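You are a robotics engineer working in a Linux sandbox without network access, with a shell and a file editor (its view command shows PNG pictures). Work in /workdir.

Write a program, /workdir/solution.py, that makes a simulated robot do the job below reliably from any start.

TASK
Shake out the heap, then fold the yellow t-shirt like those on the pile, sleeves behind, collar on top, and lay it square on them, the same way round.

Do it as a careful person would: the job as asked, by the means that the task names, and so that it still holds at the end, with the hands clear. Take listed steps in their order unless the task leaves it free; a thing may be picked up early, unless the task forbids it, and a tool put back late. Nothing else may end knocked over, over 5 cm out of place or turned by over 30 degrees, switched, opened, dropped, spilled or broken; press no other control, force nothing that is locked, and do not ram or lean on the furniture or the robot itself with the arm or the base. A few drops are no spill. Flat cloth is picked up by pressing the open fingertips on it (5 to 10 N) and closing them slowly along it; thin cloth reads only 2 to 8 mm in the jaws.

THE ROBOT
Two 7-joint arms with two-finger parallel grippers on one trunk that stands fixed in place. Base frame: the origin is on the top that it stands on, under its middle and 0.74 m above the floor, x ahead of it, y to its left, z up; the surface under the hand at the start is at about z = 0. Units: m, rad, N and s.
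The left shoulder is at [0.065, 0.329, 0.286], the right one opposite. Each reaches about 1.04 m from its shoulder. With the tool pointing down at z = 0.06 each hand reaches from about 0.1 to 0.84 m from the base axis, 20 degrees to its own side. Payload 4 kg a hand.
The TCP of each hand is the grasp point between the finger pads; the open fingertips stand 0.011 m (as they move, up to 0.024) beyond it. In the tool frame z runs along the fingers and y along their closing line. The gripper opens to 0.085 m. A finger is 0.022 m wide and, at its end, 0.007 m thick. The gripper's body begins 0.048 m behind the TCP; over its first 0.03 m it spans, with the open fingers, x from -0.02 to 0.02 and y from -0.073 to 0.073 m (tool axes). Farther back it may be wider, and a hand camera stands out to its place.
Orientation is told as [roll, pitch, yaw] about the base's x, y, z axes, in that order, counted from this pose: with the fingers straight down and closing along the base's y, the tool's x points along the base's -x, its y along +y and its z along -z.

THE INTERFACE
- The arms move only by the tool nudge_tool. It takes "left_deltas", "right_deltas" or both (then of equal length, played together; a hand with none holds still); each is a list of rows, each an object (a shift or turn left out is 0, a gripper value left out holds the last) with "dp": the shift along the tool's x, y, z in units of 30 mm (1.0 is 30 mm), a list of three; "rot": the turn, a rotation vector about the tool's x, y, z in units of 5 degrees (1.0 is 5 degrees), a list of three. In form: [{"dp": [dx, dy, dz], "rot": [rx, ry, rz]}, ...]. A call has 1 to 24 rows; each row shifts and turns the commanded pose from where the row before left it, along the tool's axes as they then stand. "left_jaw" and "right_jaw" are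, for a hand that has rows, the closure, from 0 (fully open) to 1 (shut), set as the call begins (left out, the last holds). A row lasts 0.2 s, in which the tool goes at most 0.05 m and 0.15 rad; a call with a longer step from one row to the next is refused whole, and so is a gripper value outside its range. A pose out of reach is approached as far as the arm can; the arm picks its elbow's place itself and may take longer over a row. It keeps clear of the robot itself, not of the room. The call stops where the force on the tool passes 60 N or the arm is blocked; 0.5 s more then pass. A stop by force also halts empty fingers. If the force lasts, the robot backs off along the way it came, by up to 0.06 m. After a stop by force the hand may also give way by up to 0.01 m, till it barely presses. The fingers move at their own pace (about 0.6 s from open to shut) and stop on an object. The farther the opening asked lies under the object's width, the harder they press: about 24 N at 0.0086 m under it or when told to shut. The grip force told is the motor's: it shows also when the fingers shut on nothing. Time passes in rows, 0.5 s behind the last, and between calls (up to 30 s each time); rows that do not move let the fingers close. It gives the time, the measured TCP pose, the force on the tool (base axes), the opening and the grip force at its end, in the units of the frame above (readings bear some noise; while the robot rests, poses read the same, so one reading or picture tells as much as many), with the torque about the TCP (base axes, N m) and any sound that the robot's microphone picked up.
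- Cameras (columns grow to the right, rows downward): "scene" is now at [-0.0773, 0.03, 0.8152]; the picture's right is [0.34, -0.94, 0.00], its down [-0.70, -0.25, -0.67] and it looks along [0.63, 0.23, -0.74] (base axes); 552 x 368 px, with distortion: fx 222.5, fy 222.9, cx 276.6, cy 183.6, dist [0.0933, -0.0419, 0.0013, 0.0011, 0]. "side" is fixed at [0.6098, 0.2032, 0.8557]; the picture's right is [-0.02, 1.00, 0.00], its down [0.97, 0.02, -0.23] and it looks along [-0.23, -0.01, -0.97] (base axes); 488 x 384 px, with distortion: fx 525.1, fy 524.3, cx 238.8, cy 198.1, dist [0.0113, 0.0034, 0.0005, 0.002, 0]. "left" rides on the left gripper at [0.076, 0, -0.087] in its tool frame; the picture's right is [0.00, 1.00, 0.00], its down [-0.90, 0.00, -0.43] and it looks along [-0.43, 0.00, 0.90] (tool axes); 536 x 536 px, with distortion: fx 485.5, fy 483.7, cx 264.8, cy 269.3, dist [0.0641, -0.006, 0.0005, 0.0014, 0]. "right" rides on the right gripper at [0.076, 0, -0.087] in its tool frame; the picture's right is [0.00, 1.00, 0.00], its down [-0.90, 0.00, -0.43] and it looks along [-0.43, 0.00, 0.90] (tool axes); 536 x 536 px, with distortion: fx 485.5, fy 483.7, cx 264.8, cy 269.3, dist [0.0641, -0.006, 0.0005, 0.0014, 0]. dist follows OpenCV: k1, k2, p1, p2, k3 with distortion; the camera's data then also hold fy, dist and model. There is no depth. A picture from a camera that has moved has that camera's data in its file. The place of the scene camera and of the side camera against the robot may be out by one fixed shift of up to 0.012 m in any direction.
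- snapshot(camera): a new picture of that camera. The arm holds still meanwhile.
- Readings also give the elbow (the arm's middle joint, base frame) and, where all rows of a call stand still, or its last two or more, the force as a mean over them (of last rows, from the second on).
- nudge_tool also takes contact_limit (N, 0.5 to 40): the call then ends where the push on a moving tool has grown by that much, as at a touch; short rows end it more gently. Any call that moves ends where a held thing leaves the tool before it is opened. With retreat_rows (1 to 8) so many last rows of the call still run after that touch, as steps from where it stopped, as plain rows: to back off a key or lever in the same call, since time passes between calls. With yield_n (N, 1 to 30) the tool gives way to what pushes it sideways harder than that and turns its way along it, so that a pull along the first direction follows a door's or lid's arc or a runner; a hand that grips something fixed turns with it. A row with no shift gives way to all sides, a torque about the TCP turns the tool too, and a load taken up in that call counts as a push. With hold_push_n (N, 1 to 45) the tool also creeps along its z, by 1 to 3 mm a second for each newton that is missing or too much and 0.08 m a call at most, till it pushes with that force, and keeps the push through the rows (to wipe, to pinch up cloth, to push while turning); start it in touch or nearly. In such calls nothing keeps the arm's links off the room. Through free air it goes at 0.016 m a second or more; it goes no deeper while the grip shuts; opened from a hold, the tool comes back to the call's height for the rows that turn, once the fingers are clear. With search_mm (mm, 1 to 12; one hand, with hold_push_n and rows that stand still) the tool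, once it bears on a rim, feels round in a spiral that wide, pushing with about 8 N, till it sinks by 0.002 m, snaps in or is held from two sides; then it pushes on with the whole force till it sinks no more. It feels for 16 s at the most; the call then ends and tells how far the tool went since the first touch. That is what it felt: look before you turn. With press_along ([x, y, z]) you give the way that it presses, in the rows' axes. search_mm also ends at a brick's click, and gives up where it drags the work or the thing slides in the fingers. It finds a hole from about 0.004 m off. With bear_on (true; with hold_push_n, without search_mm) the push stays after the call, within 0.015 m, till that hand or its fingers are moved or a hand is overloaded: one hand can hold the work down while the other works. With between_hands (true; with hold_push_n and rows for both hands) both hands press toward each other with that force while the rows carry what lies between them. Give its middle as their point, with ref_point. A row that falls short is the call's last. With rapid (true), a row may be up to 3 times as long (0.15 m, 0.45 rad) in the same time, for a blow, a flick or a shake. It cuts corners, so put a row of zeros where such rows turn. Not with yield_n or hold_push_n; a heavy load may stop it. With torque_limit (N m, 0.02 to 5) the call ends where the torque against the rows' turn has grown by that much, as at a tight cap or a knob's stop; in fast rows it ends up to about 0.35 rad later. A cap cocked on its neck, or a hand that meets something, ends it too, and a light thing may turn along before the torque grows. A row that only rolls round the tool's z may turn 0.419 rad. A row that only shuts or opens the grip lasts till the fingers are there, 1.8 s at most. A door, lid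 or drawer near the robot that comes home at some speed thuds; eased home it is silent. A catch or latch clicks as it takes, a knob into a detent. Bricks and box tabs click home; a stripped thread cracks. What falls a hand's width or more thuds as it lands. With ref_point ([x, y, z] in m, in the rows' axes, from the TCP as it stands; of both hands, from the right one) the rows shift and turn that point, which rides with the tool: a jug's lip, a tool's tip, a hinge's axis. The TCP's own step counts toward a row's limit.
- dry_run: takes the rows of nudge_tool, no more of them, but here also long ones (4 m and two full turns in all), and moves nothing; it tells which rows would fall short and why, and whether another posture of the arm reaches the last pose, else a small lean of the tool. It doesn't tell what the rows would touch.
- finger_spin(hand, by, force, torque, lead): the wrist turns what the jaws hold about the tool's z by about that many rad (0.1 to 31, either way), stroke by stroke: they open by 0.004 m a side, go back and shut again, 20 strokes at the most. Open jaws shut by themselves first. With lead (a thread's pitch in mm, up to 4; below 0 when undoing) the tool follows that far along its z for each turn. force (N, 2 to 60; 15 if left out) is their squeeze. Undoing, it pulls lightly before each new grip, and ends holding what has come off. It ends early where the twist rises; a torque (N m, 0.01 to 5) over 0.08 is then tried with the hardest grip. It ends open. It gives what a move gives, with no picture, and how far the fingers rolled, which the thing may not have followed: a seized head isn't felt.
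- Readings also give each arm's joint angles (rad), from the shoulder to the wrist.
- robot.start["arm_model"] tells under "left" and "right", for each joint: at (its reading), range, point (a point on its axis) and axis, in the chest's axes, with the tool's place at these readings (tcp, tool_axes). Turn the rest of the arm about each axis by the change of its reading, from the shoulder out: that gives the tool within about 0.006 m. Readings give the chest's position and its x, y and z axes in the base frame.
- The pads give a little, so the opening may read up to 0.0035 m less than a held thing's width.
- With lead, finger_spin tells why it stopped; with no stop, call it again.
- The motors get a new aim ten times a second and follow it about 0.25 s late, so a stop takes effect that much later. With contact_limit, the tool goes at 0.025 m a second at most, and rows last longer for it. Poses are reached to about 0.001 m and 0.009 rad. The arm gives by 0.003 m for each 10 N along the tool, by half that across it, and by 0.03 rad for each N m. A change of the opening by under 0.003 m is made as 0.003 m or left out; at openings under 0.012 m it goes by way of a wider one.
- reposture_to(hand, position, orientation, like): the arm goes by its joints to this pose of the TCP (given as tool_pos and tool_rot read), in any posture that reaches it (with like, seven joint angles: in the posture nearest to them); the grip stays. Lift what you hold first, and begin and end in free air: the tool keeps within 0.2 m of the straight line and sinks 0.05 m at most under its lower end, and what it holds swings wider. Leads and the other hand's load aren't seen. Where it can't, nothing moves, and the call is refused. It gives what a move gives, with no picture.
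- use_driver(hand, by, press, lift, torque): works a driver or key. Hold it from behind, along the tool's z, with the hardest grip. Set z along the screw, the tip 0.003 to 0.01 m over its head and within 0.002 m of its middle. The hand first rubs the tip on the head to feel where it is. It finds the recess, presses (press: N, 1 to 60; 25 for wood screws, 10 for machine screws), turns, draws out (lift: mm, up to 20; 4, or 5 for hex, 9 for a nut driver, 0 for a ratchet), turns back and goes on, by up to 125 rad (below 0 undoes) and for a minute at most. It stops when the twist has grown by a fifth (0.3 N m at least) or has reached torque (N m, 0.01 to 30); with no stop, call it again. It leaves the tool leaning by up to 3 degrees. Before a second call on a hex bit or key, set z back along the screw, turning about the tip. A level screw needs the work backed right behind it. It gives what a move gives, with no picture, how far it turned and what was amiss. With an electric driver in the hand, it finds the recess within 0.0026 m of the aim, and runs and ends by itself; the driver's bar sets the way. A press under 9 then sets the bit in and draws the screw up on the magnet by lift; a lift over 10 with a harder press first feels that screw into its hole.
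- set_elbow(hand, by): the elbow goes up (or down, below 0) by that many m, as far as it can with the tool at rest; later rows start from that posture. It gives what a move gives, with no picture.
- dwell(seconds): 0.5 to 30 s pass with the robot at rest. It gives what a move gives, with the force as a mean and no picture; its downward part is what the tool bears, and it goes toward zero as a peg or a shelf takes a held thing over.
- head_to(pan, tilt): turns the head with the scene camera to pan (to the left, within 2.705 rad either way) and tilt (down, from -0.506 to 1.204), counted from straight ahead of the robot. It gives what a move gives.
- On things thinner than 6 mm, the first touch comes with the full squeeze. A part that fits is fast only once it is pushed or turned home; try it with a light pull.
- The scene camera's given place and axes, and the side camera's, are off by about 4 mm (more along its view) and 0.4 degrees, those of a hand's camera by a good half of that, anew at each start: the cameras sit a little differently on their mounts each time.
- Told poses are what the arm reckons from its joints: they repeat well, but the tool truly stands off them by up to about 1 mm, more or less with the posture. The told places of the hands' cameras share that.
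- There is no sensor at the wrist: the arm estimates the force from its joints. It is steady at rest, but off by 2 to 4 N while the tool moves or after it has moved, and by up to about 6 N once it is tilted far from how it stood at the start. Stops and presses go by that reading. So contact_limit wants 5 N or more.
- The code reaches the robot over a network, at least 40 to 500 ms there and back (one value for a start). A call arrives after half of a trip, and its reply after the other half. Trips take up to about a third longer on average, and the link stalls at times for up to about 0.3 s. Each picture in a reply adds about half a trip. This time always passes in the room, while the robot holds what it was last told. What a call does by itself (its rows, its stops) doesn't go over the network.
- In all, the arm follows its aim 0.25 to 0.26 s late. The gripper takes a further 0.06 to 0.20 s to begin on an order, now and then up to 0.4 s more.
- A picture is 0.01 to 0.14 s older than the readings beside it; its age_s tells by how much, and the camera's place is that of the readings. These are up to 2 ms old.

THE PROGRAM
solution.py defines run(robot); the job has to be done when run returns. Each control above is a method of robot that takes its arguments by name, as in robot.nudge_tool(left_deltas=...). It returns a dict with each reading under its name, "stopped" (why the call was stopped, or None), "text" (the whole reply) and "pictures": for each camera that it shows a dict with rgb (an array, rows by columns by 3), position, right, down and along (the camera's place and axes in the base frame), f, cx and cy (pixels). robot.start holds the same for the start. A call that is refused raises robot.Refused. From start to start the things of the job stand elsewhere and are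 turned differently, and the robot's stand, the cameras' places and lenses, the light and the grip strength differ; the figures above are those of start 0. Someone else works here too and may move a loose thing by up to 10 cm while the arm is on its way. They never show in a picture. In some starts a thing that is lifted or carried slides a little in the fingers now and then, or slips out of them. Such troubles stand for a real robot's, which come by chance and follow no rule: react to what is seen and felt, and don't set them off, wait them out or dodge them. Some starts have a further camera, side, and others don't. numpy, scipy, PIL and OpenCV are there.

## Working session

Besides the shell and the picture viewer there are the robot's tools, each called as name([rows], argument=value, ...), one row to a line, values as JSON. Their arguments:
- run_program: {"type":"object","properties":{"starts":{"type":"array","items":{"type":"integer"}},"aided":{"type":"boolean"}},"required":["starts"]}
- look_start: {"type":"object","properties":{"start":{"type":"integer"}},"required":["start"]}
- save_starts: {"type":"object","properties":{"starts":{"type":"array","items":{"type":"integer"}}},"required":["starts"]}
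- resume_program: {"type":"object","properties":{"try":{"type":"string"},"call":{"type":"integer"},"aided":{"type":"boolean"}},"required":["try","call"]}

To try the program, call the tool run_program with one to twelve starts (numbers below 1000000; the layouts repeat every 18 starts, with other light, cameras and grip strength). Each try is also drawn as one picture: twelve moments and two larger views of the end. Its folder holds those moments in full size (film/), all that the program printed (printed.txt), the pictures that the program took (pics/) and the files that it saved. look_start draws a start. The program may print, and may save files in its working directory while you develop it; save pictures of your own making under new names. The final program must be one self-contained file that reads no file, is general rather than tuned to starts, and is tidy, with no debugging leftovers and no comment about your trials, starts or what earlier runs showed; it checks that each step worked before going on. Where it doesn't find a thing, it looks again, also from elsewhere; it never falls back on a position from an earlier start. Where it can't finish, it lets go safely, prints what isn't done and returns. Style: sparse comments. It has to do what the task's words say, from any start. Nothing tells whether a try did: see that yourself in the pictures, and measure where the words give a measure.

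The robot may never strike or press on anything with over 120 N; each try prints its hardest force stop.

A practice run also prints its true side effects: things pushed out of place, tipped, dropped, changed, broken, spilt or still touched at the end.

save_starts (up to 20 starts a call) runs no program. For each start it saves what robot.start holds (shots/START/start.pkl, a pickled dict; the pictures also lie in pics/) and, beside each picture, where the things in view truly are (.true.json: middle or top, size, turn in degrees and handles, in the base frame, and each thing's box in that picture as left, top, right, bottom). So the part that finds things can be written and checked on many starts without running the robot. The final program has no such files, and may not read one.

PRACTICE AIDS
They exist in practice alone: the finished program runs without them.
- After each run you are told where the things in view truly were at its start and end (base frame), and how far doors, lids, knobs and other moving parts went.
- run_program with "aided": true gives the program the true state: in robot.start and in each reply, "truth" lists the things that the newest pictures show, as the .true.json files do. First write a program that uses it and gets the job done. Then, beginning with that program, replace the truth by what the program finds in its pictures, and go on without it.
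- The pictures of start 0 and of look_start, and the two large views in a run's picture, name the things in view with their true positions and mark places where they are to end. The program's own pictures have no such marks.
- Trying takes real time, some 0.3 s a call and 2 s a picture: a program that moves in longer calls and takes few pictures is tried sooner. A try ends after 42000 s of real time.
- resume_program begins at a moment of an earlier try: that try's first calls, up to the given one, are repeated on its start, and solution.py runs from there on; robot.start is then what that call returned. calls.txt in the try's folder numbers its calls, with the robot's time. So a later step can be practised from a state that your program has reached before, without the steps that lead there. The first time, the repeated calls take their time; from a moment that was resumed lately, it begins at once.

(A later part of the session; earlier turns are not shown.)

```bash
cd /workdir/dev; cat src/3_shape.py src/4_plan.py
```

```text
# The shirt's own frame: s runs from the hem to the collar, t across it.

LENGTH, HALF, SLEEVE = 0.436, 0.158, 0.21
FOLD = 0.094                      # half the packet's width
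TOLERANCE = 0.03                  # in the packet's size and place, with what the cameras add
TOP_EDGE = ([0, 0.03, 0.054, 0.064, 0.137, SLEEVE], LENGTH - vec(0.015, 0.011, 0, 0.01, 0.042, 0.07))
OPEN_SIDE = np.linspace((0.03, HALF + 0.001), (0.21, HALF + 0.006), 19)
FOLDED_SIDE = np.linspace((0.05, FOLD), (0.38, FOLD), 19)


def top_edge(t):
    return np.interp(np.abs(t), *TOP_EDGE)


class Frame:
    """Where the shirt lies: the middle of its hem, and the way from the collar to the hem."""

    def __init__(self, hem, way):
        self.hem, self.way, self.across = hem, way, perp(way)

    def at(self, s, t=0.0):
        return self.hem - np.multiply.outer(s, self.way) + np.multiply.outer(t, self.across)

    def local(self, points):
        return (self.hem - points) @ self.way, (points - self.hem) @ self.across

    def other_end(self):
        return Frame(self.at(LENGTH), -self.way)

    def fitted(self, cloth, sides=(OPEN_SIDE, OPEN_SIDE)):
        """The frame moved so that the shirt's ends, and the known points (s, |t|) of its two sides, fit the cloth."""
        inner = cv2.distanceTransform(cloth.mask.astype(np.uint8), cv2.DIST_L2, 5)
        outer = cv2.distanceTransform((~cloth.mask).astype(np.uint8), cv2.DIST_L2, 5)
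        distance = (outer - inner) * CELL
        edges = []
        for side, known in zip((1, -1), sides):
            t = np.arange(0.005, 0.135 if known is OPEN_SIDE else FOLD - 0.015, 0.01)
            edges += [np.c_[0 * t, side * t], np.c_[top_edge(t), side * t], known * (1, side)]
        edges = np.concatenate(edges)

        def moved(x):
            way = heading(bearing(self.way) + x[2] / 0.2)
            return Frame(self.at(LENGTH / 2) + x[:2] + way * LENGTH / 2, way)

        def misfit(x):
            return map_coordinates(distance, ((moved(x).at(*edges.T) - CORNER) / CELL).T, order=1, mode='nearest')

        x = np.zeros(3)
        for scale in (0.015, 0.004):
            x = least_squares(lambda y: misfit(y - 1), x + 1, loss='soft_l1', f_scale=scale, diff_step=1e-3).x - 1
        return moved(x)

    def side(self, cloth, side, s):
        """How far the cloth reaches to one side at each s."""
        points = [cloth.edge(self.at(a), side * self.across, 0.3) for a in np.atleast_1d(s)]
        return np.array([0.0 if p is None else side * self.local(p)[1] for p in points])

    def ends(self, cloth, t, start=-0.08):
        """The least and the greatest s of the cloth at each t."""
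        s = np.arange(start, 0.55, 0.001)
        inside = [s[cloth.covers(self.at(s, a + 0 * s))] for a in np.atleast_1d(t)]
        return np.array([(a.min(), a.max()) if len(a) else (0.0, 0.0) for a in inside]).T


def corners(cloth):
    points = cv2.approxPolyDP(cloth.outline.astype(np.float32), 0.005, True)[:, 0].astype(float)
    ring = heading(np.arange(24) * math.pi / 12) * 0.025
    return points[cloth.covers(points[:, None] + ring).mean(1) < 0.45]


def find_hem(cloth, expected=None):
    """The nearly straight edge between two square corners that is most like the hem, and how like it is."""
    best, found, points = 0.0, None, corners(cloth)
    t, s = np.linspace(-1, 1, 21), np.linspace(0.02, 0.15, 8)
    for i, a in enumerate(points):
        for b in points[:i]:
            half = norm(a - b) / 2
            if not 0.85 < half / HALF < 1.08:
                continue
            way = perp(unit(a - b))
            frame = Frame((a + b) / 2, way * np.sign(way @ (a - cloth.middle)))
            edge = max((cloth.covers(frame.at(0.016 - bow * (1 - t * t), t * (half - 0.02)))
                        & ~cloth.covers(frame.at(-0.014 - bow * (1 - t * t), t * half))).mean() - 3 * abs(bow)
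                       for bow in (-0.012, 0, 0.012, 0.024))
            sides = [(cloth.covers(frame.at(s, k * (half - 0.015 - 0.1 * s)))
                      & ~cloth.covers(frame.at(s, k * (half + 0.015 + 0.15 * s)))).mean() for k in (1, -1)]
            score = edge * (0.5 + 0.25 * sum(sides)) - 0.5 * abs(half / HALF - 1)
            if expected is not None and expected.way @ frame.way > 0.9 and norm(expected.hem - frame.hem) < 0.1:
                score += 0.15
            if score > best:
                best, found = score, frame
    return found, best


def lies_flat(cloth, frame):
    """Whether the body lies spread out with both sleeves beside it."""
    t, s = np.linspace(-0.12, 0.12, 13), np.arange(0.03, 0.21, 0.02)
    low, high = frame.ends(cloth, t)
    sides = np.array([frame.side(cloth, k, s) for k in (1, -1)])
    sleeves = [frame.side(cloth, k, np.arange(0.27, 0.38, 0.02)).max() for k in (1, -1)]
    return (np.abs(low).max() < 0.02 and np.abs(high - top_edge(t)).max() < 0.022
            and np.abs(sides - HALF - 0.03 * s).max() < 0.022 and min(sleeves) > 0.178)


def lies_folded(cloth, frame, side):
    """Whether the shirt has its full length and a straight fold on that side; the hem's half may be narrower."""
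    t, s = vec(-0.04, 0, 0.04), np.arange(0.04, 0.39, 0.02)
    low, high = frame.ends(cloth, t)
    wider = frame.side(cloth, side, s) - FOLD
    return (np.abs(low).max() < 0.03 and np.abs(high - top_edge(t)).max() < 0.03
            and wider.max() < 0.027 and (wider > np.where(s < 0.2, -0.042, -0.03)).all())


class Packet:
    """The folded shirt: its middle, size and the way that its collar points, which is near the given one."""

    def __init__(self, cloth, way):
        ways = heading(bearing(way) + np.arange(-0.3, 0.3, 0.005))
        spans = [np.subtract(*np.percentile(cloth.outline @ w.T, [93, 7], axis=0)) for w in (ways, perp(ways))]
        self.way = ways[np.argmin(spans[0] + 2 * spans[1])]
        self.middle, self.length, self.width = box(cloth.outline, self.way)
        self.cloth, self.frame = cloth, Frame(self.middle, self.way)

    def like(self, pile):
        """Whether it is square, front up and of the pile's size."""
        return (self.cloth.motif > 0.0015 and self.cloth.area > 0.8 * self.length * self.width
                and max(abs(self.width - pile.width), abs(self.length - pile.length)) < TOLERANCE)

    def creases(self):
        """The area of its front on which every view shows the shading of a ridge."""
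        front = ~grown(~self.cloth.mask, 0.022) & (self.frame.local(GRID)[0] > 0.065 - self.length / 2)
        shaded = []
        for view in self.cloth.views:
            *hsv, seen = view.on(self.cloth.z)
            plain = (front & seen & ~grown(~yellow(*hsv), 0.008)).astype(np.float32)
            light = plain * np.log(hsv[2] + 0.02)
            fine, broad = (blurred(light, size) / np.maximum(blurred(plain, size), 1e-3) for size in (0.003, 0.02))
            shaded.append(area(plain * np.abs(fine - broad) > 0.05))
        return min(shaded)

    def fills(self, pile):
        """Whether the cloth reaches into both corners of its fold and leaves no strip of the pile bare."""
        ends = self.frame.at(self.length / 2, vec(-0.5, 0.5) * self.width)
        return sample(grown(self.cloth.mask, 0.028), ends).all() and grown(self.cloth.mask, 0.034)[pile.mask].all()

    def beyond(self, pile):
        """How far each corner lies outside the pile's edges, along it and across it."""
        signs = np.array([(1, 1), (1, -1), (-1, -1), (-1, 1)])
        points = self.middle + (signs * (self.length, self.width) / 2) @ [self.way, perp(self.way)]
        reach = (points - pile.middle) @ np.array([pile.way, perp(pile.way)]).T * signs
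        return reach - vec(pile.length, pile.width) / 2


GRIP = 0.072                      # from the middle to each hand at the collar end
ROOM = 0.02                       # between the arms, where they work side by side


class Lay:
    """A way to lay the shirt: half its outline, the s of the hands, their span and its hanging length.

    The pinches that follow are points (s, t), mirrored in t: at its sides for one hand, and with a weight
    at its ends for both.
    """

    def __init__(self, half, held, span, hang, ends, sides=()):
        self.outline = np.array(half + [(s, -t) for s, t in half[::-1]])
        self.held, self.span, self.hang, self.ends = held, span, hang, ends
        self.sides = [(s, k * t) for s, t in sides for k in (1, -1)]


AT_HEM, AT_COLLAR, AT_PACKET = (0.0, 0.14, 1.0), (0.42, GRIP, 1.0), (-0.018, GRIP, 2.0)
FLAT = [(-0.005, 0.16), (0.22, 0.168), (0.27, 0.195), (0.365, 0.21), (0.44, 0.06)]
FROM_TIPS = Lay([(-0.03, 0.19), (0.2, 0.2), (0.33, 0.22)], 0.31, 0.40, 0.31, [AT_HEM])
FROM_COLLAR = Lay(FLAT, 0.42, 0.125, 0.42, [AT_HEM, AT_COLLAR])
FROM_HEM = Lay(FLAT, 0.021, 0.285, 0.425, [AT_COLLAR, AT_PACKET], [(0.025, 0.15), (0.35, 0.195)])


class Room:
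    """The table's top and where other things stand on it."""

    def __init__(self, views):
        self.top = find_table(views)
        self.things = np.zeros_like(self.top)

    def update(self, views, cloth):
        bare, seen = vote(views, green, 0.0)
        shown = seen & (vote(views, yellow, 0.003)[0] < 0.2) & ~grown(cloth.mask, 0.004)
        self.things = np.where(shown, opened(self.top & shown & (bare < 0.3), 0.008), self.things)

    def weigh(self, options):
        """Adds to each pose's cost how near the hand comes to the table and the things on it."""
        q, cost = options
        hand = q[:, None, :3] + HAND_BALLS[1:, :3] @ np.swapaxes(axes(q), 1, 2)
        level = 0.06 * sample(self.things, hand[..., None, :2] + heading(np.arange(6)) * 0.015).any(-1)
        return q, cost + (over(level + HAND_BALLS[1:, 3] - 0.008 - hand[..., 2]).max(1) / 0.006) ** 2

    def pinch_cost(self, points, inward, slack):
        """How hard it is to pinch at each hand's point; arms that would cross count as hard."""
        options = {h: self.weigh(pinch_options(h, p, inward, slack)) for h, p in points.items()}
        paths = [np.linspace(SHOULDER[h][:2], points.get(h, parked(h)[:2]), 30) for h in HANDS]
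        return choose(or_parked(options), ROOM, 25, 0.1)[1] + 25 * (gaps(*paths).min() < 0.03)

    def best_hand(self, point, inward):
        """The cost of a pinch by the hand that finds it easier, and that hand."""
        return min((self.pinch_cost({h: point}, inward, 0.3), h) for h in HANDS)

    def cost(self, frame, lay):
        """How hard the arms would find the pinches on a shirt that lies there."""
        ends = [weight * self.pinch_cost({h: frame.at(max(s, 0.02), SIDE[h] * t) for h in HANDS}, frame.way, 0.3)
                for s, t, weight in lay.ends]
        return 2 * sum(ends) + sum(self.best_hand(frame.at(*point), frame.across)[0] for point in lay.sides)

    def crowding(self, lay, ways):
        """For each way and each place of the hem on a 1 cm grid, how much of the shirt would lie badly."""
        cost = (4.0 * self.things + 4.0 * ~self.top + 3 * (GRID[..., 0] < 0.02)).astype(np.float32)
        for post in (*SHOULDER.values(), vec(0.02, 0, 0), vec(0.06, 0, 0)):
            cost[norm(GRID - post[:2], axis=-1) < 0.055] = 4
        cost, charts = cv2.blur(cost, (5, 5))[::5, ::5], []
        touched = [(s, k * t, weight) for s, t, weight in lay.ends + [(lay.held, lay.span / 2, 1)] for k in (1, -1)]
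        touched += [(s, t, 1) for s, t in lay.sides]
        cells = np.moveaxis(np.indices((111, 111)), 0, -1) * 0.01
        for way in ways:
            frame = Frame(vec(0.55, 0.55), way)
            kernel = np.zeros(cells.shape[:2], np.float32)
            cv2.fillPoly(kernel, [np.int32(np.round(frame.at(*lay.outline.T) / 0.01))[:, ::-1].copy()], 1)
            for s, t, weight in touched:
                kernel += 8 * weight * over(1 - norm(cells - frame.at(s, t), axis=-1) / 0.045)
            charts.append(cv2.filter2D(cost, -1, kernel, borderType=cv2.BORDER_REPLICATE) / 20)
        return np.array(charts)

    def place(self, lay, like=None, mirrored=False):
        """The best frame to lay the shirt in, with the left hand at t > 0 unless mirrored."""
        half = lay.span / 2 * (-1 if mirrored else 1)
        ways, hems = heading(np.radians(np.arange(0, 360, 10))), GRID[::5, ::5]
        crowd = self.crowding(lay, ways)
        if like:
            crowd += [15 * norm(Frame(hems, w).at(0.2) - like.at(0.2), axis=-1) ** 2 + 1 - w @ like.way for w in ways]
        k, i, j = np.nonzero(crowd < crowd.min() + 25)
        frames, crowd = Frame(hems[i, j], ways[k]), crowd[k, i, j]
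        guess = crowd + sum(np.minimum(*(pinch_guess(h, frames.at(*point), frames.across) for h in HANDS))
                            for point in lay.sides)
        for s, t, weight in lay.ends + [(lay.held, half, 1)]:
            guess += weight * sum(pinch_guess(h, frames.at(s, SIDE[h] * t), frames.way) for h in HANDS)
            guess += 8 * over(-0.1 - frames.way[:, 0] * np.sign(t))
        best, found = np.inf, None
        for _ in range(30):
            n = guess.argmin()
            if guess[n] > best - 0.5:
                break
            frame = Frame(frames.hem[n], frames.way[n])
            drawn = frame.way * np.sign(LENGTH / 2 - lay.held)
            ends = {h: carry_options(h, vec(*frame.at(lay.held, SIDE[h] * half) + 0.04 * drawn, 0.03),
                                     SIDE[h] * math.pi, -0.5 * drawn) for h in HANDS}
            cost = crowd[n] + self.cost(frame, lay) + choose({h: self.weigh(ends[h]) for h in HANDS})[1]
            if max(guess[n], cost) < best:
                best, found = max(guess[n], cost), frame
            guess[(k == k[n]) & (norm(frames.hem - frame.hem, axis=1) < 0.021)] = np.inf
        return found
```

```bash
cd /workdir/dev; sed -n 1,260p src/5_job.py
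```

```text
UPRIGHT = (0.0, 0.0)
PATIENCE = 750                    # s after which nothing is begun anew
TOP_LAYERS = 0.005                # the greatest opening with only the packet's upper half in the jaws
ALL_LAYERS = 0.0057               # the least one that is sure to hold all of it
ALOFT = 0.49                      # height of the fingertips with the shirt hanging clear of all things
STRETCH = 0.004                   # how far each hand draws a held edge outward, to keep it straight


class Hands:
    """Looking, pinching and carrying."""

    def __init__(self, robot):
        self.robot, self.arms = robot, Arms(robot)
        self.room = self.cloth = self.pile = self.line = self.collar = None
        self.yaws = {}

    def view(self, camera):
        reply = self.robot.snapshot(camera=camera)
        return View(camera, reply['pictures'][camera], self.arms.last)

    def look(self, left, right=None, height=0.58, aside=0.1):
        targets = {'left': left, 'right': left if right is None else right}
        poses = choose({h: look_options(h, targets[h], height, aside) for h in HANDS}, 0.06)[0]
        self.arms.travel(poses, {h: FULL for h in HANDS})
        self.arms.unwind(0.5)
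        self.arms.settle({})
        return [self.view(h) for h in HANDS]

    def survey(self):
        """Looks over the table, from more places while the shirt or the pile is missing."""
        views = []
        for x, left, right in ((0.35, 0.42, -0.15), (0.55, 0.15, -0.45), (0.22, 0.55, 0.0)):
            views += self.look(vec(x, left), vec(x, right)) + [self.view('scene')]
            try:
                self.room = self.room or Room(views)
                self.cloth = Cloth(views, grown(self.room.top, 0.03))
                self.room.update(views, self.cloth)
                if self.pile is None or not (self.cloth.mask & self.pile.mask).any():
                    self.pile = Pile(views, 0.05)
                return
            except Trouble as trouble:
                missing = trouble
        raise missing

    def see_pile(self):
        for _ in range(3):
            near = self.pile.middle
            try:
                self.pile = Pile(self.look(near, height=0.5, aside=0.2))
            except Trouble:
                self.survey()
                continue
            if norm(self.pile.middle - near) < 0.04:
                return
        raise Trouble('the pile is not in sight')

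    def see_cloth(self, near=None, z=0.003):
        near = self.cloth.middle if near is None else near
        for _ in range(3):
            views = self.look(near)
            try:
                self.cloth = Cloth(views, grown(self.room.top, 0.03), z)
            except Trouble:
                self.survey()
            else:
                self.room.update(views, self.cloth)
                if self.cloth.whole:
                    return
            near = self.cloth.middle

    def misfit(self, camera, mask, colour, z, margin, within):
        """The area on which a new picture shows bare table where a thing was, or its colour beside it."""
        *hsv, seen = self.view(camera).on(z)
        rim = grown(mask, margin) & grown(~mask, margin)
        return area(seen & within & ~rim & np.where(mask, green(*hsv), colour(*hsv)))

    def level(self, point):
        """The height of what the cloth rests on."""
        return self.pile.top if sample(grown(self.pile.mask, 0.01), point) else 0.0

    def depth(self, edge, inward, gap, level):
        """How far within the edge a pinch has to begin, to stay on the pile or off other things."""
        depths = np.arange(0, 0.031 if level else 0.016, 0.005)
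        edges = edge + inward * depths[:, None]
        if level:
            bad = sample(grown(~self.pile.mask, 0.008), edges + inward * gap)
        else:
            bad = sample(grown(self.room.things, 0.012), edges - inward * 0.007)
        return depths[-1 if bad.all() else bad.argmin()]

    def pinch(self, grips, gap=0.028, later=None, hover=0.08, scoop=0.08, centred=False):
        """Takes the cloth at its edge; a grip is the point on the edge, the way inward and the slack in that way."""
        arms, options = self.arms, {}
        level = {h: self.level(edge + inward * gap) for h, (edge, inward, _) in grips.items()}
        depth = max(self.depth(edge, inward, gap, level[h]) for h, (edge, inward, _) in grips.items())
        for h, (edge, inward, slack) in grips.items():
            q, cost = pinch_options(h, edge + inward * (depth + gap - 0.003), inward, slack, later[h] if later else (),
                                    0.0 if level[h] else scoop, gap, centred)
            options[h] = self.room.weigh((shifted(q, level[h] * 1.1), cost))
        low = {h: q for h, q in choose(or_parked(options), ROOM, lift=hover)[0].items() if h in grips}
        above = {h: shifted(low[h], hover) if h in low else parked(h) for h in HANDS}
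        arms.travel(above, {h: gap for h in low})
        if arms.wound_up(1.3):
            arms.move([{h: shifted(above[h], 0.1) for h in low}])
            arms.unwind(1.3)
            arms.move([above])
        arms.raise_elbows()
        for h in low:
            near = (norm(GRID - grips[h][0], axis=-1) < 0.07) & (self.cloth.mask | ~self.room.things)
            if self.misfit(h, self.cloth.mask, yellow, level[h] + 0.006, 0.012, near) > 0.0018:
                raise Missed('the shirt has been moved')
        arms.move([{h: shifted(low[h], dz) for h in low} for dz in (0.014, 0.002)], [0.04, 0.006])
        arms.call([{h: shifted(arms.aim[h], 0, k * slide(low[h][3], grips[h][1], gap)) for h in low}
                   for k in [0] * (8 if any(level.values()) else 3) + [0.5, 1]], hold_push_n=7)
        arms.call([{h: shifted(arms.aim[h], 0.0001 * k) for h in low} for k in (1, 2, 3, 4)], {h: 0.0 for h in low})
        self.yaws, self.collar = {h: low[h][3] for h in low}, None
        if not all(0.0006 < arms.opening(h) < 0.025 for h in low):
            self.let_go(np.zeros(2), gap)
            raise Missed('a pinch came up empty')
        if len(low) == 2:
            self.line = unit(self.tip('left') - self.tip('right'))

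    def tip(self, h):
        return fingertips(self.arms.aim[h])[:2]

    def held(self):
        """The middle between the hands, and their span."""
        return (self.tip('left') + self.tip('right')) / 2, norm(self.tip('left') - self.tip('right'))

    def poses(self, targets, before=None):
        """Poses of the holding hands; a target is a point for the fingertips, the turn since the pinch and a lean."""
        before = before or self.arms.aim
        return choose({h: self.room.weigh(carry_options(h, point, self.yaws[h] + turn, lean, before[h]))
                       for h, (point, turn, lean) in targets.items()}, ROOM, before=before)[0]

    def route(self, stops):
        """Stages for both hands on one edge; a stop is its middle, the line to the left hand, span, height and lean."""
        stages, before = [], None
        for middle, line, span, z, lean in stops:
            before = self.poses({h: (vec(*(middle + SIDE[h] * line * span / 2), z), swing(self.line, line), lean)
                                 for h in HANDS}, before)
            stages.append(before)
        return stages

    def turning(self, start, end, line, span, z):
        """Stops that carry the hanging shirt from start to end and turn it to the line."""
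        now = self.tip('left') - self.tip('right')
        turn = swing(now, line)
        steps = max(abs(turn) / 0.5, norm(end - start) / 0.2)
        return [(start + (end - start) * k, heading(bearing(now) + turn * k), span, z, UPRIGHT)
                for k in np.linspace(0, 1, 2 + int(steps))]

    def fold_over(self, ends, way, lean, sweep):
        """Takes the held edge over in an arc, along the way, to each hand's end; after an early slip it goes back."""
        starts, pinched = {h: vec(*self.tip(h), 0) for h in ends}, {h: self.arms.aim[h] for h in ends}

        def target(h, k):
            ahead, rise = (1 - math.cos(k * math.pi)) / 2, 0.42 * math.sin(k * math.pi)
            point = starts[h] + (ends[h] - starts[h]) * vec(ahead, ahead, k) + UP * rise * norm(ends[h] - starts[h])
            # The fold mirrors the cloth in the jaws, so a hand that pinched askew turns as far the other way.
            turn = -wrap(2 * (self.yaws[h] - bearing(perp(way)))) * ahead
            sideways = pinched[h][4:] @ heading(self.yaws[h])
            return point, turn, sideways * heading(self.yaws[h] + turn) - way * lean * k * k

        stages = []
        for k in np.arange(1, 7) / 6:
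            stages.append(self.poses({h: target(h, k) for h in ends}, stages[-1] if stages else None))
        try:
            self.arms.move(stages, 0.035, holding=True)
        except Slipped:
            if all(norm(self.tip(h) - starts[h][:2]) < 3 * norm(self.tip(h) - ends[h][:2]) for h in ends):
                self.arms.move([{h: shifted(q, 0.006) for h, q in pinched.items()}], 0.035)
                self.let_go(-way)
                raise Missed('the shirt slipped out of a hand') from None
            self.arms.move(stages[-1:], 0.035)
        self.let_go(way, sweep=sweep)

    def let_go(self, away, gap=0.03, sweep=(0.018, 0.013)):
        """Opens, and draws the fingers away and up by the sweep, so that the held edge falls flat."""
        aims = {h: self.arms.aim[h] for h in self.yaws}
        dips = {h: 0.002 + gap / 2 * abs(axes(q)[2, 1]) for h, q in aims.items()}
        steps = (0.4, 0, 0), (0.8, 0, 0), (1, 0.002, 0), (1, sweep[0] / 2, sweep[1] / 2), (1, *sweep)
        stages = [{h: shifted(q, dips[h] * k + dz, away * d) for h, q in aims.items()} for k, d, dz in steps]
        stages.append(self.poses({h: (fingertips(q) + vec(*away * 0.01, 0.055), q[3] - self.yaws[h], q[4:])
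                                  for h, q in stages[-1].items()}, stages[-1]))
        self.yaws = {}
        with contextlib.suppress(OutOfReach):
            self.arms.move(stages, jaws={h: gap for h in aims})

    def put_down(self):
        """Lowers whatever the hands hold to where it last lay, and lets go."""
        if not self.yaws:
            return
        tips = np.array([fingertips(self.arms.aim[h]) for h in self.yaws])
        places = tips[:, :2] - tips[:, :2].mean(0) + self.cloth.middle
        for z in (tips[:, 2].max(), self.level(self.cloth.middle) + 0.04):
            poses = self.poses({h: (vec(*place, z), 0, UPRIGHT) for h, place in zip(self.yaws, places)})
            with contextlib.suppress(Trouble, self.robot.Refused):
                self.arms.move([poses], 0.035)
        with contextlib.suppress(Trouble, self.robot.Refused):
            self.let_go(np.zeros(2), 0.05)


class Job(Hands):
    """The steps of the job."""

    def __init__(self, robot):
        super().__init__(robot)
        self.frame = self.packet = self.sides = None
        self.hem_half = self.hem_length = None

    def lay(self, grips, gap, hover, lay, frame, line):
        """Lifts the shirt by two points, shakes it and draws it down into the frame, the left hand along the line."""
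        arms, span, hang = self.arms, lay.span, lay.hang
        end, way = frame.at(lay.held), frame.way * np.sign(LENGTH / 2 - lay.held)
        start = end - way * (hang + 0.035)
        turn = swing(grips['left'][0] - grips['right'][0], line)
        self.pinch(grips, gap, later={h: [(p + SIDE[h] * line * span / 2, turn) for p in (start, end)] for h in HANDS},
                   hover=hover)
        middle, narrow = self.held()
        centre, aloft = self.cloth.middle, (start + end) / 2
        stops = [((2 * middle + centre) / 3, self.line, min(narrow, span), self.level(middle) + 0.13, UPRIGHT)]
        if narrow < span - 0.02:
            arms.move(self.route(stops + [(centre, self.line, narrow, ALOFT, UPRIGHT)]))
            apart = arms.rows(self.route([(centre, self.line, span, ALOFT, UPRIGHT)]), 0.03, 0.1)
            stops = []
            if not arms.call(apart, contact_limit=9):
                span = max(narrow, self.held()[1] - 0.03)
        arms.move(self.route(stops + self.turning(centre, aloft, line, span, ALOFT)))
        arms.raise_elbows()
        shakes = [(aloft + way * d, line, span, ALOFT, UPRIGHT) for d in (0.05, -0.05, 0.05, -0.05, 0.05, 0)]
        arms.move(self.route(shakes), 0.149, rapid=True)
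        down = [(start, line, span, hang + 0.02, UPRIGHT), (start + way * 0.05, line, span, hang - 0.04, UPRIGHT),
                (end - way * 0.04, line, span, 0.03, -0.3 * way), (end, line, span, 0.005, -0.5 * way)]
        arms.move(self.route(down), [0.045, 0.045, 0.045, 0.02])
        self.let_go(way, sweep=(0.032, 0.002))
        self.frame = frame
        self.see_cloth(frame.at(hang / 2))

    def lay_out(self, grips, gap, lay):
        """Lays the shirt so that its hem can be taken next."""
        frame = self.room.place(lay, self.room.place(FROM_HEM))
        self.lay(grips, gap, 0.13, lay, frame, frame.across)

    def shake_out(self, again):
        """Lifts the shirt by two far tips; done again, one of them is the tip that hung lowest."""
        points = self.cloth.outline
        taken = sample(grown(self.room.things, 0.008), points + 0.02 * unit(self.cloth.middle - points))
        left, right = (5 * over(norm(points - SHOULDER[h][:2], axis=1) - 0.82) + taken for h in HANDS)
        score = gaps(points, points) - left[:, None] - right - (points[:, None, 1] < points[:, 1])
        if again:
            low = points @ self.frame.way
            score += 2 * np.maximum(low[:, None], low)
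        a, b = points[list(np.unravel_index(score.argmax(), score.shape))]
        self.lay_out({'left': (a, unit(b - a), 0.5), 'right': (b, unit(a - b), 0.5)}, 0.035, FROM_TIPS)

    def lay_from_collar(self, collar, misses):
        """Lifts the shirt by its collar, so that folds fall open and the seams come back to the sides."""
```

```bash
cd /workdir/dev; sed -n 260,505p src/5_job.py; cat src/6_run.py src/8_log.py; cat mk.sh all.sh var.sh
```

```text
        """Lifts the shirt by its collar, so that folds fall open and the seams come back to the sides."""
        edges = [self.cloth.edge(collar.at(0.1, k * 0.056), collar.way, 0.15) for k in (1, -1)]
        if any(edge is None for edge in edges):
            raise Missed('the shirt has been moved')
        edges = min((edges, edges[::-1]), key=lambda e: self.room.pinch_cost(dict(zip(HANDS, e)), collar.way, 0.5))
        gap = 0.025 + 0.006 * misses
        self.lay_out({h: (edge, -collar.way, 0.5) for h, edge in zip(HANDS, edges)}, gap, FROM_COLLAR)

    def lay_from_hem(self, hem, flip):
        """Lifts the shirt by its hem's corners and lays it flat, the other side up if asked; tells whether it could."""
        edges = {}
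        for side in (1, -1):
            outward = side * hem.across
            corner = self.cloth.tip(hem.at(0, side * HALF), hem.way + outward, 0.05) - 0.016 * outward
            edge = self.cloth.edge(corner - hem.way * 0.03, hem.way, 0.05)
            edges[side] = corner if edge is None else edge
        direct = -1 if flip else 1
        points = {k: {h: edges[k * SIDE[h]] for h in HANDS} for k in (1, -1)}
        cost, side = min((8 * (k != direct) + self.room.pinch_cost(points[k], hem.way, 0.5), k) for k in points)
        if cost > 30 or sample(grown(self.room.things, 0.008), np.array([*edges.values()]) - 0.02 * hem.way).any():
            return False
        frame = self.room.place(FROM_HEM, mirrored=side != direct)
        grips = {h: (point, -hem.way, 0.5) for h, point in points[side].items()}
        self.lay(grips, 0.03, 0.08, FROM_HEM, frame, frame.across * side * direct)
        return True

    def spread(self):
        """Shakes the shirt out and gets it to lie flat on its front."""
        def look():
            self.see_cloth(z=self.level(self.cloth.middle) + 0.003)

        self.frame, done = None, []
        look()
        for left in range(9, -1, -1):
            hem, score = find_hem(self.cloth, self.frame)
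            opened_out = self.cloth.area > 0.11
            found = score > 0.75 and (opened_out or done[-1:] != ['hem'])
            if found:
                self.frame = hem.fitted(self.cloth)
                face_up = self.cloth.motif > 0.0012 and hem.local(self.cloth.outline)[0].max() > 0.39
                if lies_flat(self.cloth, self.frame) and not face_up and self.frame.way[0] > -0.1:
                    return
                if done[-2:] == ['hem', 'hem']:
                    self.collar = self.frame.other_end()
            if not left or self.arms.last['time'] > PATIENCE:
                break
            try:
                if self.collar:
                    collar, self.collar = self.collar, None
                    self.attempt(lambda misses: self.lay_from_collar(collar, misses), look)
                    done.append('collar')
                elif done and found and self.lay_from_hem(hem, face_up):
                    done.append('hem')
                else:
                    self.shake_out(done[-1:] == ['tips'])
                    done.append('tips')
            except Missed:
                look()
        raise Trouble('the shirt would not lie flat')

    def refit(self):
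        self.see_cloth(self.frame.at(LENGTH / 2))
        self.frame = self.frame.fitted(self.cloth, self.sides.values())
        self.collar = self.frame.other_end()

    def attempt(self, step, look_again):
        """Does a step, which is told how often it has missed, with a fresh look after each miss."""
        for misses in range(4):
            try:
                return step(misses)
            except Missed:
                look_again()
        raise Trouble('the shirt could not be pinched')

    def fold_in(self, side, s):
        """Takes a side's edge at s with one hand and folds it onto the back."""
        frame, inward = self.frame, -side * self.frame.across
        edge = frame.at(s, side * frame.side(self.cloth, side, s)[0])
        hand = self.room.best_hand(edge + 0.01 * inward, inward)[1]
        self.pinch({hand: (edge, inward, 0.3)})
        s, t = frame.local(self.tip(hand))
        s, line, z = (min(s, 0.024), FOLD - 0.007, 0.011) if s < 0.08 else (s, FOLD + 0.007, 0.018)
        end = vec(*frame.at(s, t - side * 2 * max(side * t - line, 0.018)), z)
        self.fold_over({hand: end}, inward, 0.2, (0.024, 0.009))

    def fold_sleeve(self, side):
        frame = self.frame
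        tip = self.cloth.tip(frame.at(0.36, side * SLEEVE), side * frame.across - 0.6 * frame.way, 0.08)
        self.fold_in(side, np.clip(frame.local(tip)[0] - 0.022, 0.31, 0.37))

    def tuck_in(self, side):
        """Folds in what sticks out farthest on a side, as a rule the hem's corner; tells whether there was anything."""
        frame = self.frame
        s = np.arange(0.015, 0.39, 0.005)
        reach = np.convolve(frame.side(self.cloth, side, s), np.ones(3) / 3, 'same')
        if reach.max() < FOLD + 0.022:
            return False
        s = s[reach.argmax()]
        if s < 0.08:
            corner = self.cloth.tip(frame.at(s, side * reach.max()), frame.way + side * frame.across, 0.08)
            s = frame.local(corner)[0] + 0.021
        self.fold_in(side, s)
        return True

    def fold_side(self, side):
        """Folds a side onto the back, first its sleeve and then the rest."""
        self.sides[side] = np.empty((0, 2))
        self.attempt(lambda _: self.fold_sleeve(side), self.refit)
        self.refit()
        for _ in range(3):
            if not self.attempt(lambda _: self.tuck_in(side), self.refit):
                break
            self.refit()
        if not lies_folded(self.cloth, self.frame, side):
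            raise Trouble('a side did not fold straight')
        s = FOLDED_SIDE[:, 0]
        self.sides[side] = np.c_[s, self.frame.side(self.cloth, side, s)]

    def fold_across(self):
        """Folds the collar end over onto the hem, holding the shoulders together with their flaps."""
        frame = self.frame = self.frame.fitted(self.cloth, (FOLDED_SIDE, FOLDED_SIDE))
        if not all(lies_folded(self.cloth, frame, k) for k in (1, -1)):
            raise Trouble('the sides did not fold straight')
        self.hem_half = {h: frame.side(self.cloth, SIDE[h], vec(0.02, 0.035)).mean() for h in HANDS}
        t = np.array([k * np.clip(frame.side(self.cloth, k, 0.385)[0] - 0.018, 0.06, 0.08) for k in (1, -1)])
        edges = frame.at(frame.ends(self.cloth, t)[1], t)
        later = {h: [(frame.at(0.0, SIDE[h] * GRIP), 0.0)] for h in HANDS}
        self.pinch({h: (edge, frame.way, 0.3) for h, edge in zip(HANDS, edges)}, 0.043, later, scoop=0.11)
        ends = {h: vec(*frame.at(0.0245, frame.local(self.tip(h))[1] + SIDE[h] * STRETCH), 0.015) for h in HANDS}
        self.fold_over(ends, frame.way, 0.1, (0.04, 0.004))

    def fold(self):
        self.sides = {1: OPEN_SIDE, -1: OPEN_SIDE}
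        self.fold_side(1)
        self.fold_side(-1)
        self.attempt(lambda _: self.fold_across(), self.refit)

    def see_packet(self, near, way):
        self.see_cloth(near, self.level(near) + 0.015)
        self.packet = Packet(self.cloth, way)
        self.collar = Frame(self.packet.middle + self.packet.way * self.packet.length / 2, self.packet.way)
        if not self.packet.like(self.pile):
            raise Trouble('the folded shirt is not like those on the pile')

    def bring_packet(self, fold, way, span, hang):
        """Carries the hanging packet over the place for its fold."""
        stops = self.turning(self.held()[0], fold, perp(way), span, self.pile.top + hang + 0.035)
        self.arms.move(self.route(stops), 0.035, holding=True)
        self.arms.raise_elbows()

    def lay_packet(self, fold, way, span, hang, level, skip=0):
        """Sets the packet's fold down and draws the collar end down along the way.

        The fingers point ahead and open a little above the place, so that the pinched edge springs out before it lands.
        """
        arms = self.arms
        stops = [(fold + way * k * hang * math.cos(a), level + z + k * hang * math.sin(a), math.cos(a))
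                 for a, k, z in ((1.54, 1, 0), (1.1, 0.93, 0.008), (0.7, 0.9, 0.008))[skip:]]
        stops.append((fold + way * (hang - 0.013), level + 0.052, 1))
        arms.move(self.route([(middle, perp(way), span, z, 0.65 * k * way) for middle, z, k in stops]), 0.03)
        arms.call([{h: shifted(arms.aim[h], 0.001) for h in HANDS}], {h: FULL for h in HANDS})
        self.yaws = {}
        with contextlib.suppress(OutOfReach):
            arms.move([{h: shifted(arms.aim[h], 0.04) for h in HANDS}])

    def pinch_packet(self, misses):
        """Takes the packet at its collar end, deep enough to have the hem that lies hidden under it."""
        pile, packet, frame = self.pile, self.packet, self.packet.frame
        grips = {h: SIDE[h] * np.clip(self.hem_half[h] - 0.018 - 0.003 * misses, 0.058, 0.077) for h in HANDS}
        edges = frame.ends(self.cloth, [*grips.values()], -0.16)[0]
        inner = max(packet.length / 2 - self.hem_length, edges.max()) + 0.038 + 0.006 * misses
        gap = np.clip(inner - edges.min() + 0.003, 0.056 + 0.006 * misses, 0.074)
        outer = max(edges.min(), inner - gap + 0.003)
        turn = swing(frame.across, perp(pile.way))
        later = {h: [(Frame(pile.middle, pile.way).at(s, grips[h]), turn) for s in (-0.1, 0.1)] for h in HANDS}
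        self.pinch({h: (frame.at(outer, grips[h]), -frame.way, 0.3) for h in HANDS}, gap, later,
                   scoop=0.15, centred=True)
        if misses < 2 and min(self.arms.opening(h) for h in HANDS) < TOP_LAYERS:
            self.let_go(frame.way, 0.04)
            raise Missed('a hand has not got all the layers')

    def hem_dropped(self, h):
        """Whether the hand's camera shows cloth ahead of the lifted collar end, where only a fallen hem can be."""
        frame, z = Frame(self.held()[0], perp(self.line)), fingertips(self.arms.aim[h])[2]
        view = self.view(h)
        hue, sat, val, _ = view.on(z - 0.1)
        camera = vec(*view.picture['position'])
        collar = 0.022 + (0.022 - frame.local(camera[:2])[0]) * 0.1 / (camera[2] - z)
        s, t = frame.local(GRID)
        ahead = (s > max(collar, 0.03) + 0.015) & (s < 0.16) & (np.abs(t) < 0.13)
        return area(ahead & opened(yellow(hue, sat, val) & (sat > 0.6), 0.004)) > 0.0013

    def carry_packet(self, misses):
        """Lifts the packet by all its layers and lays it on the pile; where a layer slips, it is put back."""
        arms, pile, packet, frame = self.arms, self.pile, self.packet, self.packet.frame
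        self.pinch_packet(misses)
        least = {h: min(0.8 * arms.opening(h), ALL_LAYERS) for h in HANDS}
        middle, span = self.held()
        s, t = frame.local(middle)
        hang, fold = packet.length / 2 - s, frame.at(packet.length / 2, t)
        arc = 0.92 * hang * heading(vec(0.35, 0.7, 1.1))
        rise = [(fold + frame.way * ahead, self.line, span, z, UPRIGHT) for ahead, z in arc]
        arms.move(self.route(rise), 0.035, holding=True)
        if misses < 2 and any(arms.opening(h) < least[h] or self.hem_dropped(h) for h in HANDS):
            self.lay_packet(fold, frame.way, span, hang, 0.0, skip=2)
            raise Missed('a layer slipped out of a hand')
        span += 2 * STRETCH
        place = Frame(pile.middle, pile.way).at(max(packet.length, pile.length) / 2 - 0.005, t)
        self.bring_packet(place, pile.way, span, hang)
        around = grown(pile.mask, 0.11)
        if misses < 3 and any(self.misfit(h, pile.mask, blue, pile.top, 0.025, around) > 0.0007 for h in HANDS):
            self.bring_packet(fold, frame.way, span, hang)
            self.lay_packet(fold, frame.way, span, hang, 0.0)
            raise Missed('the pile has been moved')
        self.lay_packet(place, pile.way, span, hang, pile.top)

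    def pat(self):
        """Presses the shirt on the pile flat."""
        arms, pile = self.arms, self.pile
        for s in (-0.06, 0.01):
            points = {h: vec(*Frame(pile.middle, pile.way).at(s, SIDE[h] * 0.056), pile.top + 0.015) for h in HANDS}
            options = {h: carry_options(h, points[h], arms.aim[h][3]) for h in HANDS}
            low = choose(options, ROOM, lift=0.055, before=arms.aim)[0]
            above = {h: shifted(low[h], 0.055) for h in HANDS}
            arms.move([above, low], [0.045, 0.02], {h: 0.05 for h in HANDS})
            arms.call([dict(arms.aim)] * 4, hold_push_n=5)
            arms.move([above], 0.03)

    def stack(self):
        """Lays the packet on the pile and checks how it lies."""
        def look():
            self.see_pile()
            self.see_packet(self.frame.at(0.1), self.frame.way)

        look()
        s, t = self.frame.local(self.packet.middle)
        self.hem_length = s + self.packet.length / 2
        self.hem_half = {h: half - SIDE[h] * t for h, half in self.hem_half.items()}
        self.attempt(self.carry_packet, look)
        with contextlib.suppress(OutOfReach):
            self.pat()
        self.see_packet(self.pile.middle, self.pile.way)
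        if np.abs(self.packet.beyond(self.pile)).max() > TOLERANCE or not self.packet.fills(self.pile):
            raise Trouble('the folded shirt is not square on the pile')
        if self.packet.creases() > 0.0008:
            raise Trouble('the folded shirt is not smooth')


def run(robot):
    job = Job(robot)
    steps = {'found': job.survey, 'shaken out': job.spread, 'folded': job.fold, 'laid neatly on the pile': job.stack}
    for tries_left in range(3, -1, -1):
        undone = list(steps)
        try:
            while undone:
                steps[undone[0]]()
                undone.pop(0)
            break
        except (Trouble, robot.Refused) as trouble:
            job.put_down()
            if not tries_left or job.arms.last['time'] > PATIENCE:
                print(f"The yellow t-shirt is not {', not '.join(undone)}: {trouble}.")
                break
    with contextlib.suppress(Trouble, robot.Refused):
        job.arms.travel({h: parked(h) for h in HANDS})


# ---- dev only
import os, time
class Logged:
    def __init__(s, robot):
        s.r = robot; s.start = robot.start; s.Refused = robot.Refused; s.f = open('log.txt', 'w'); s.t0 = time.time(); s.n = 0; s.t = 0
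    def note(s, *a):
        print('#', *a, file=s.f, flush=True)
    def __getattr__(s, name):
        def call(**kw):
            import traceback
            who = '/'.join(f.name for f in traceback.extract_stack()[:-1] if f.name not in ('run', 'call', 'move', '<module>', '<listcomp>', '<dictcomp>') and 'solution' in f.filename)
            s.n += 1
            try: l = getattr(s.r, name)(**kw)
            except s.Refused as e:
                print(s.n, name, 'REFUSED', e, file=s.f, flush=True); raise
            s.t = l.get('time', s.t)
            if name == 'snapshot':
                for t in l.get('truth') or []:
                    if 'yellow' in t['name']:
                        s.truth = t
                        if getattr(s, 'told', None) != t.get('own_corners'): print('   truth', t.get('centre'), t.get('own_corners'), t.get('neck'), t.get('lies_open'), t.get('top_z'), 'C', t.get('corners'), file=s.f, flush=True)
                        s.told = t.get('own_corners')
                print(f"{s.n} snap {kw['camera']}", file=s.f, flush=True)
                return l
            known = ('time', 'left_', 'right_', 'chest', 'head pan', 'left joints allow', 'right joints allow', 'stops so far')
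            extra = [x for x in l['text'].split('\n') if not x.startswith(known)]
            print(f"{s.n} [{s.t:.1f}|{time.time()-s.t0:.0f}] {name[:5]} {who} {len(kw.get('left_deltas') or kw.get('right_deltas') or [])}", *extra, file=s.f)
            for h in HANDS:
                if h + '_tool_pos' not in l: continue
                R = Rotation.from_euler('xyz', l[h + '_tool_rot']).as_matrix() @ DOWN
                q = to_pose(h, vec(*l[h + '_tool_pos']), R, l[h + '_joint angles'][6])
                print(f"      {h[0]} {l[h+'_tool_pos']} {np.degrees(q[3:]).round().astype(int).tolist()} F{l[h+'_force']} w{l[h+'_grip_width']} q{np.round(l[h+'_joint angles'],2).tolist()}", file=s.f, flush=True)
            return l
        return call
START = int(os.getcwd().split('start')[-1].split('_')[0]) if 'start' in os.getcwd() else 0
cat /workdir/dev/src/[1-8]*.py /workdir/dev/$1 > /workdir/solution.py
export OMP_NUM_THREADS=1 OPENBLAS_NUM_THREADS=1; python3 t1.py 0 1 2 3 4 5 6 7 8 > /tmp/a.txt 2>&1 & python3 t1.py 9 10 11 12 13 14 15 16 17 > /tmp/b.txt 2>&1; wait; cat /tmp/a.txt /tmp/b.txt
sh /workdir/dev/mk.sh x7.py; printf 'CASE=%s\nV=%s\n' "$1" "$2" >> /workdir/solution.py; python3 -m py_compile /workdir/solution.py
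```

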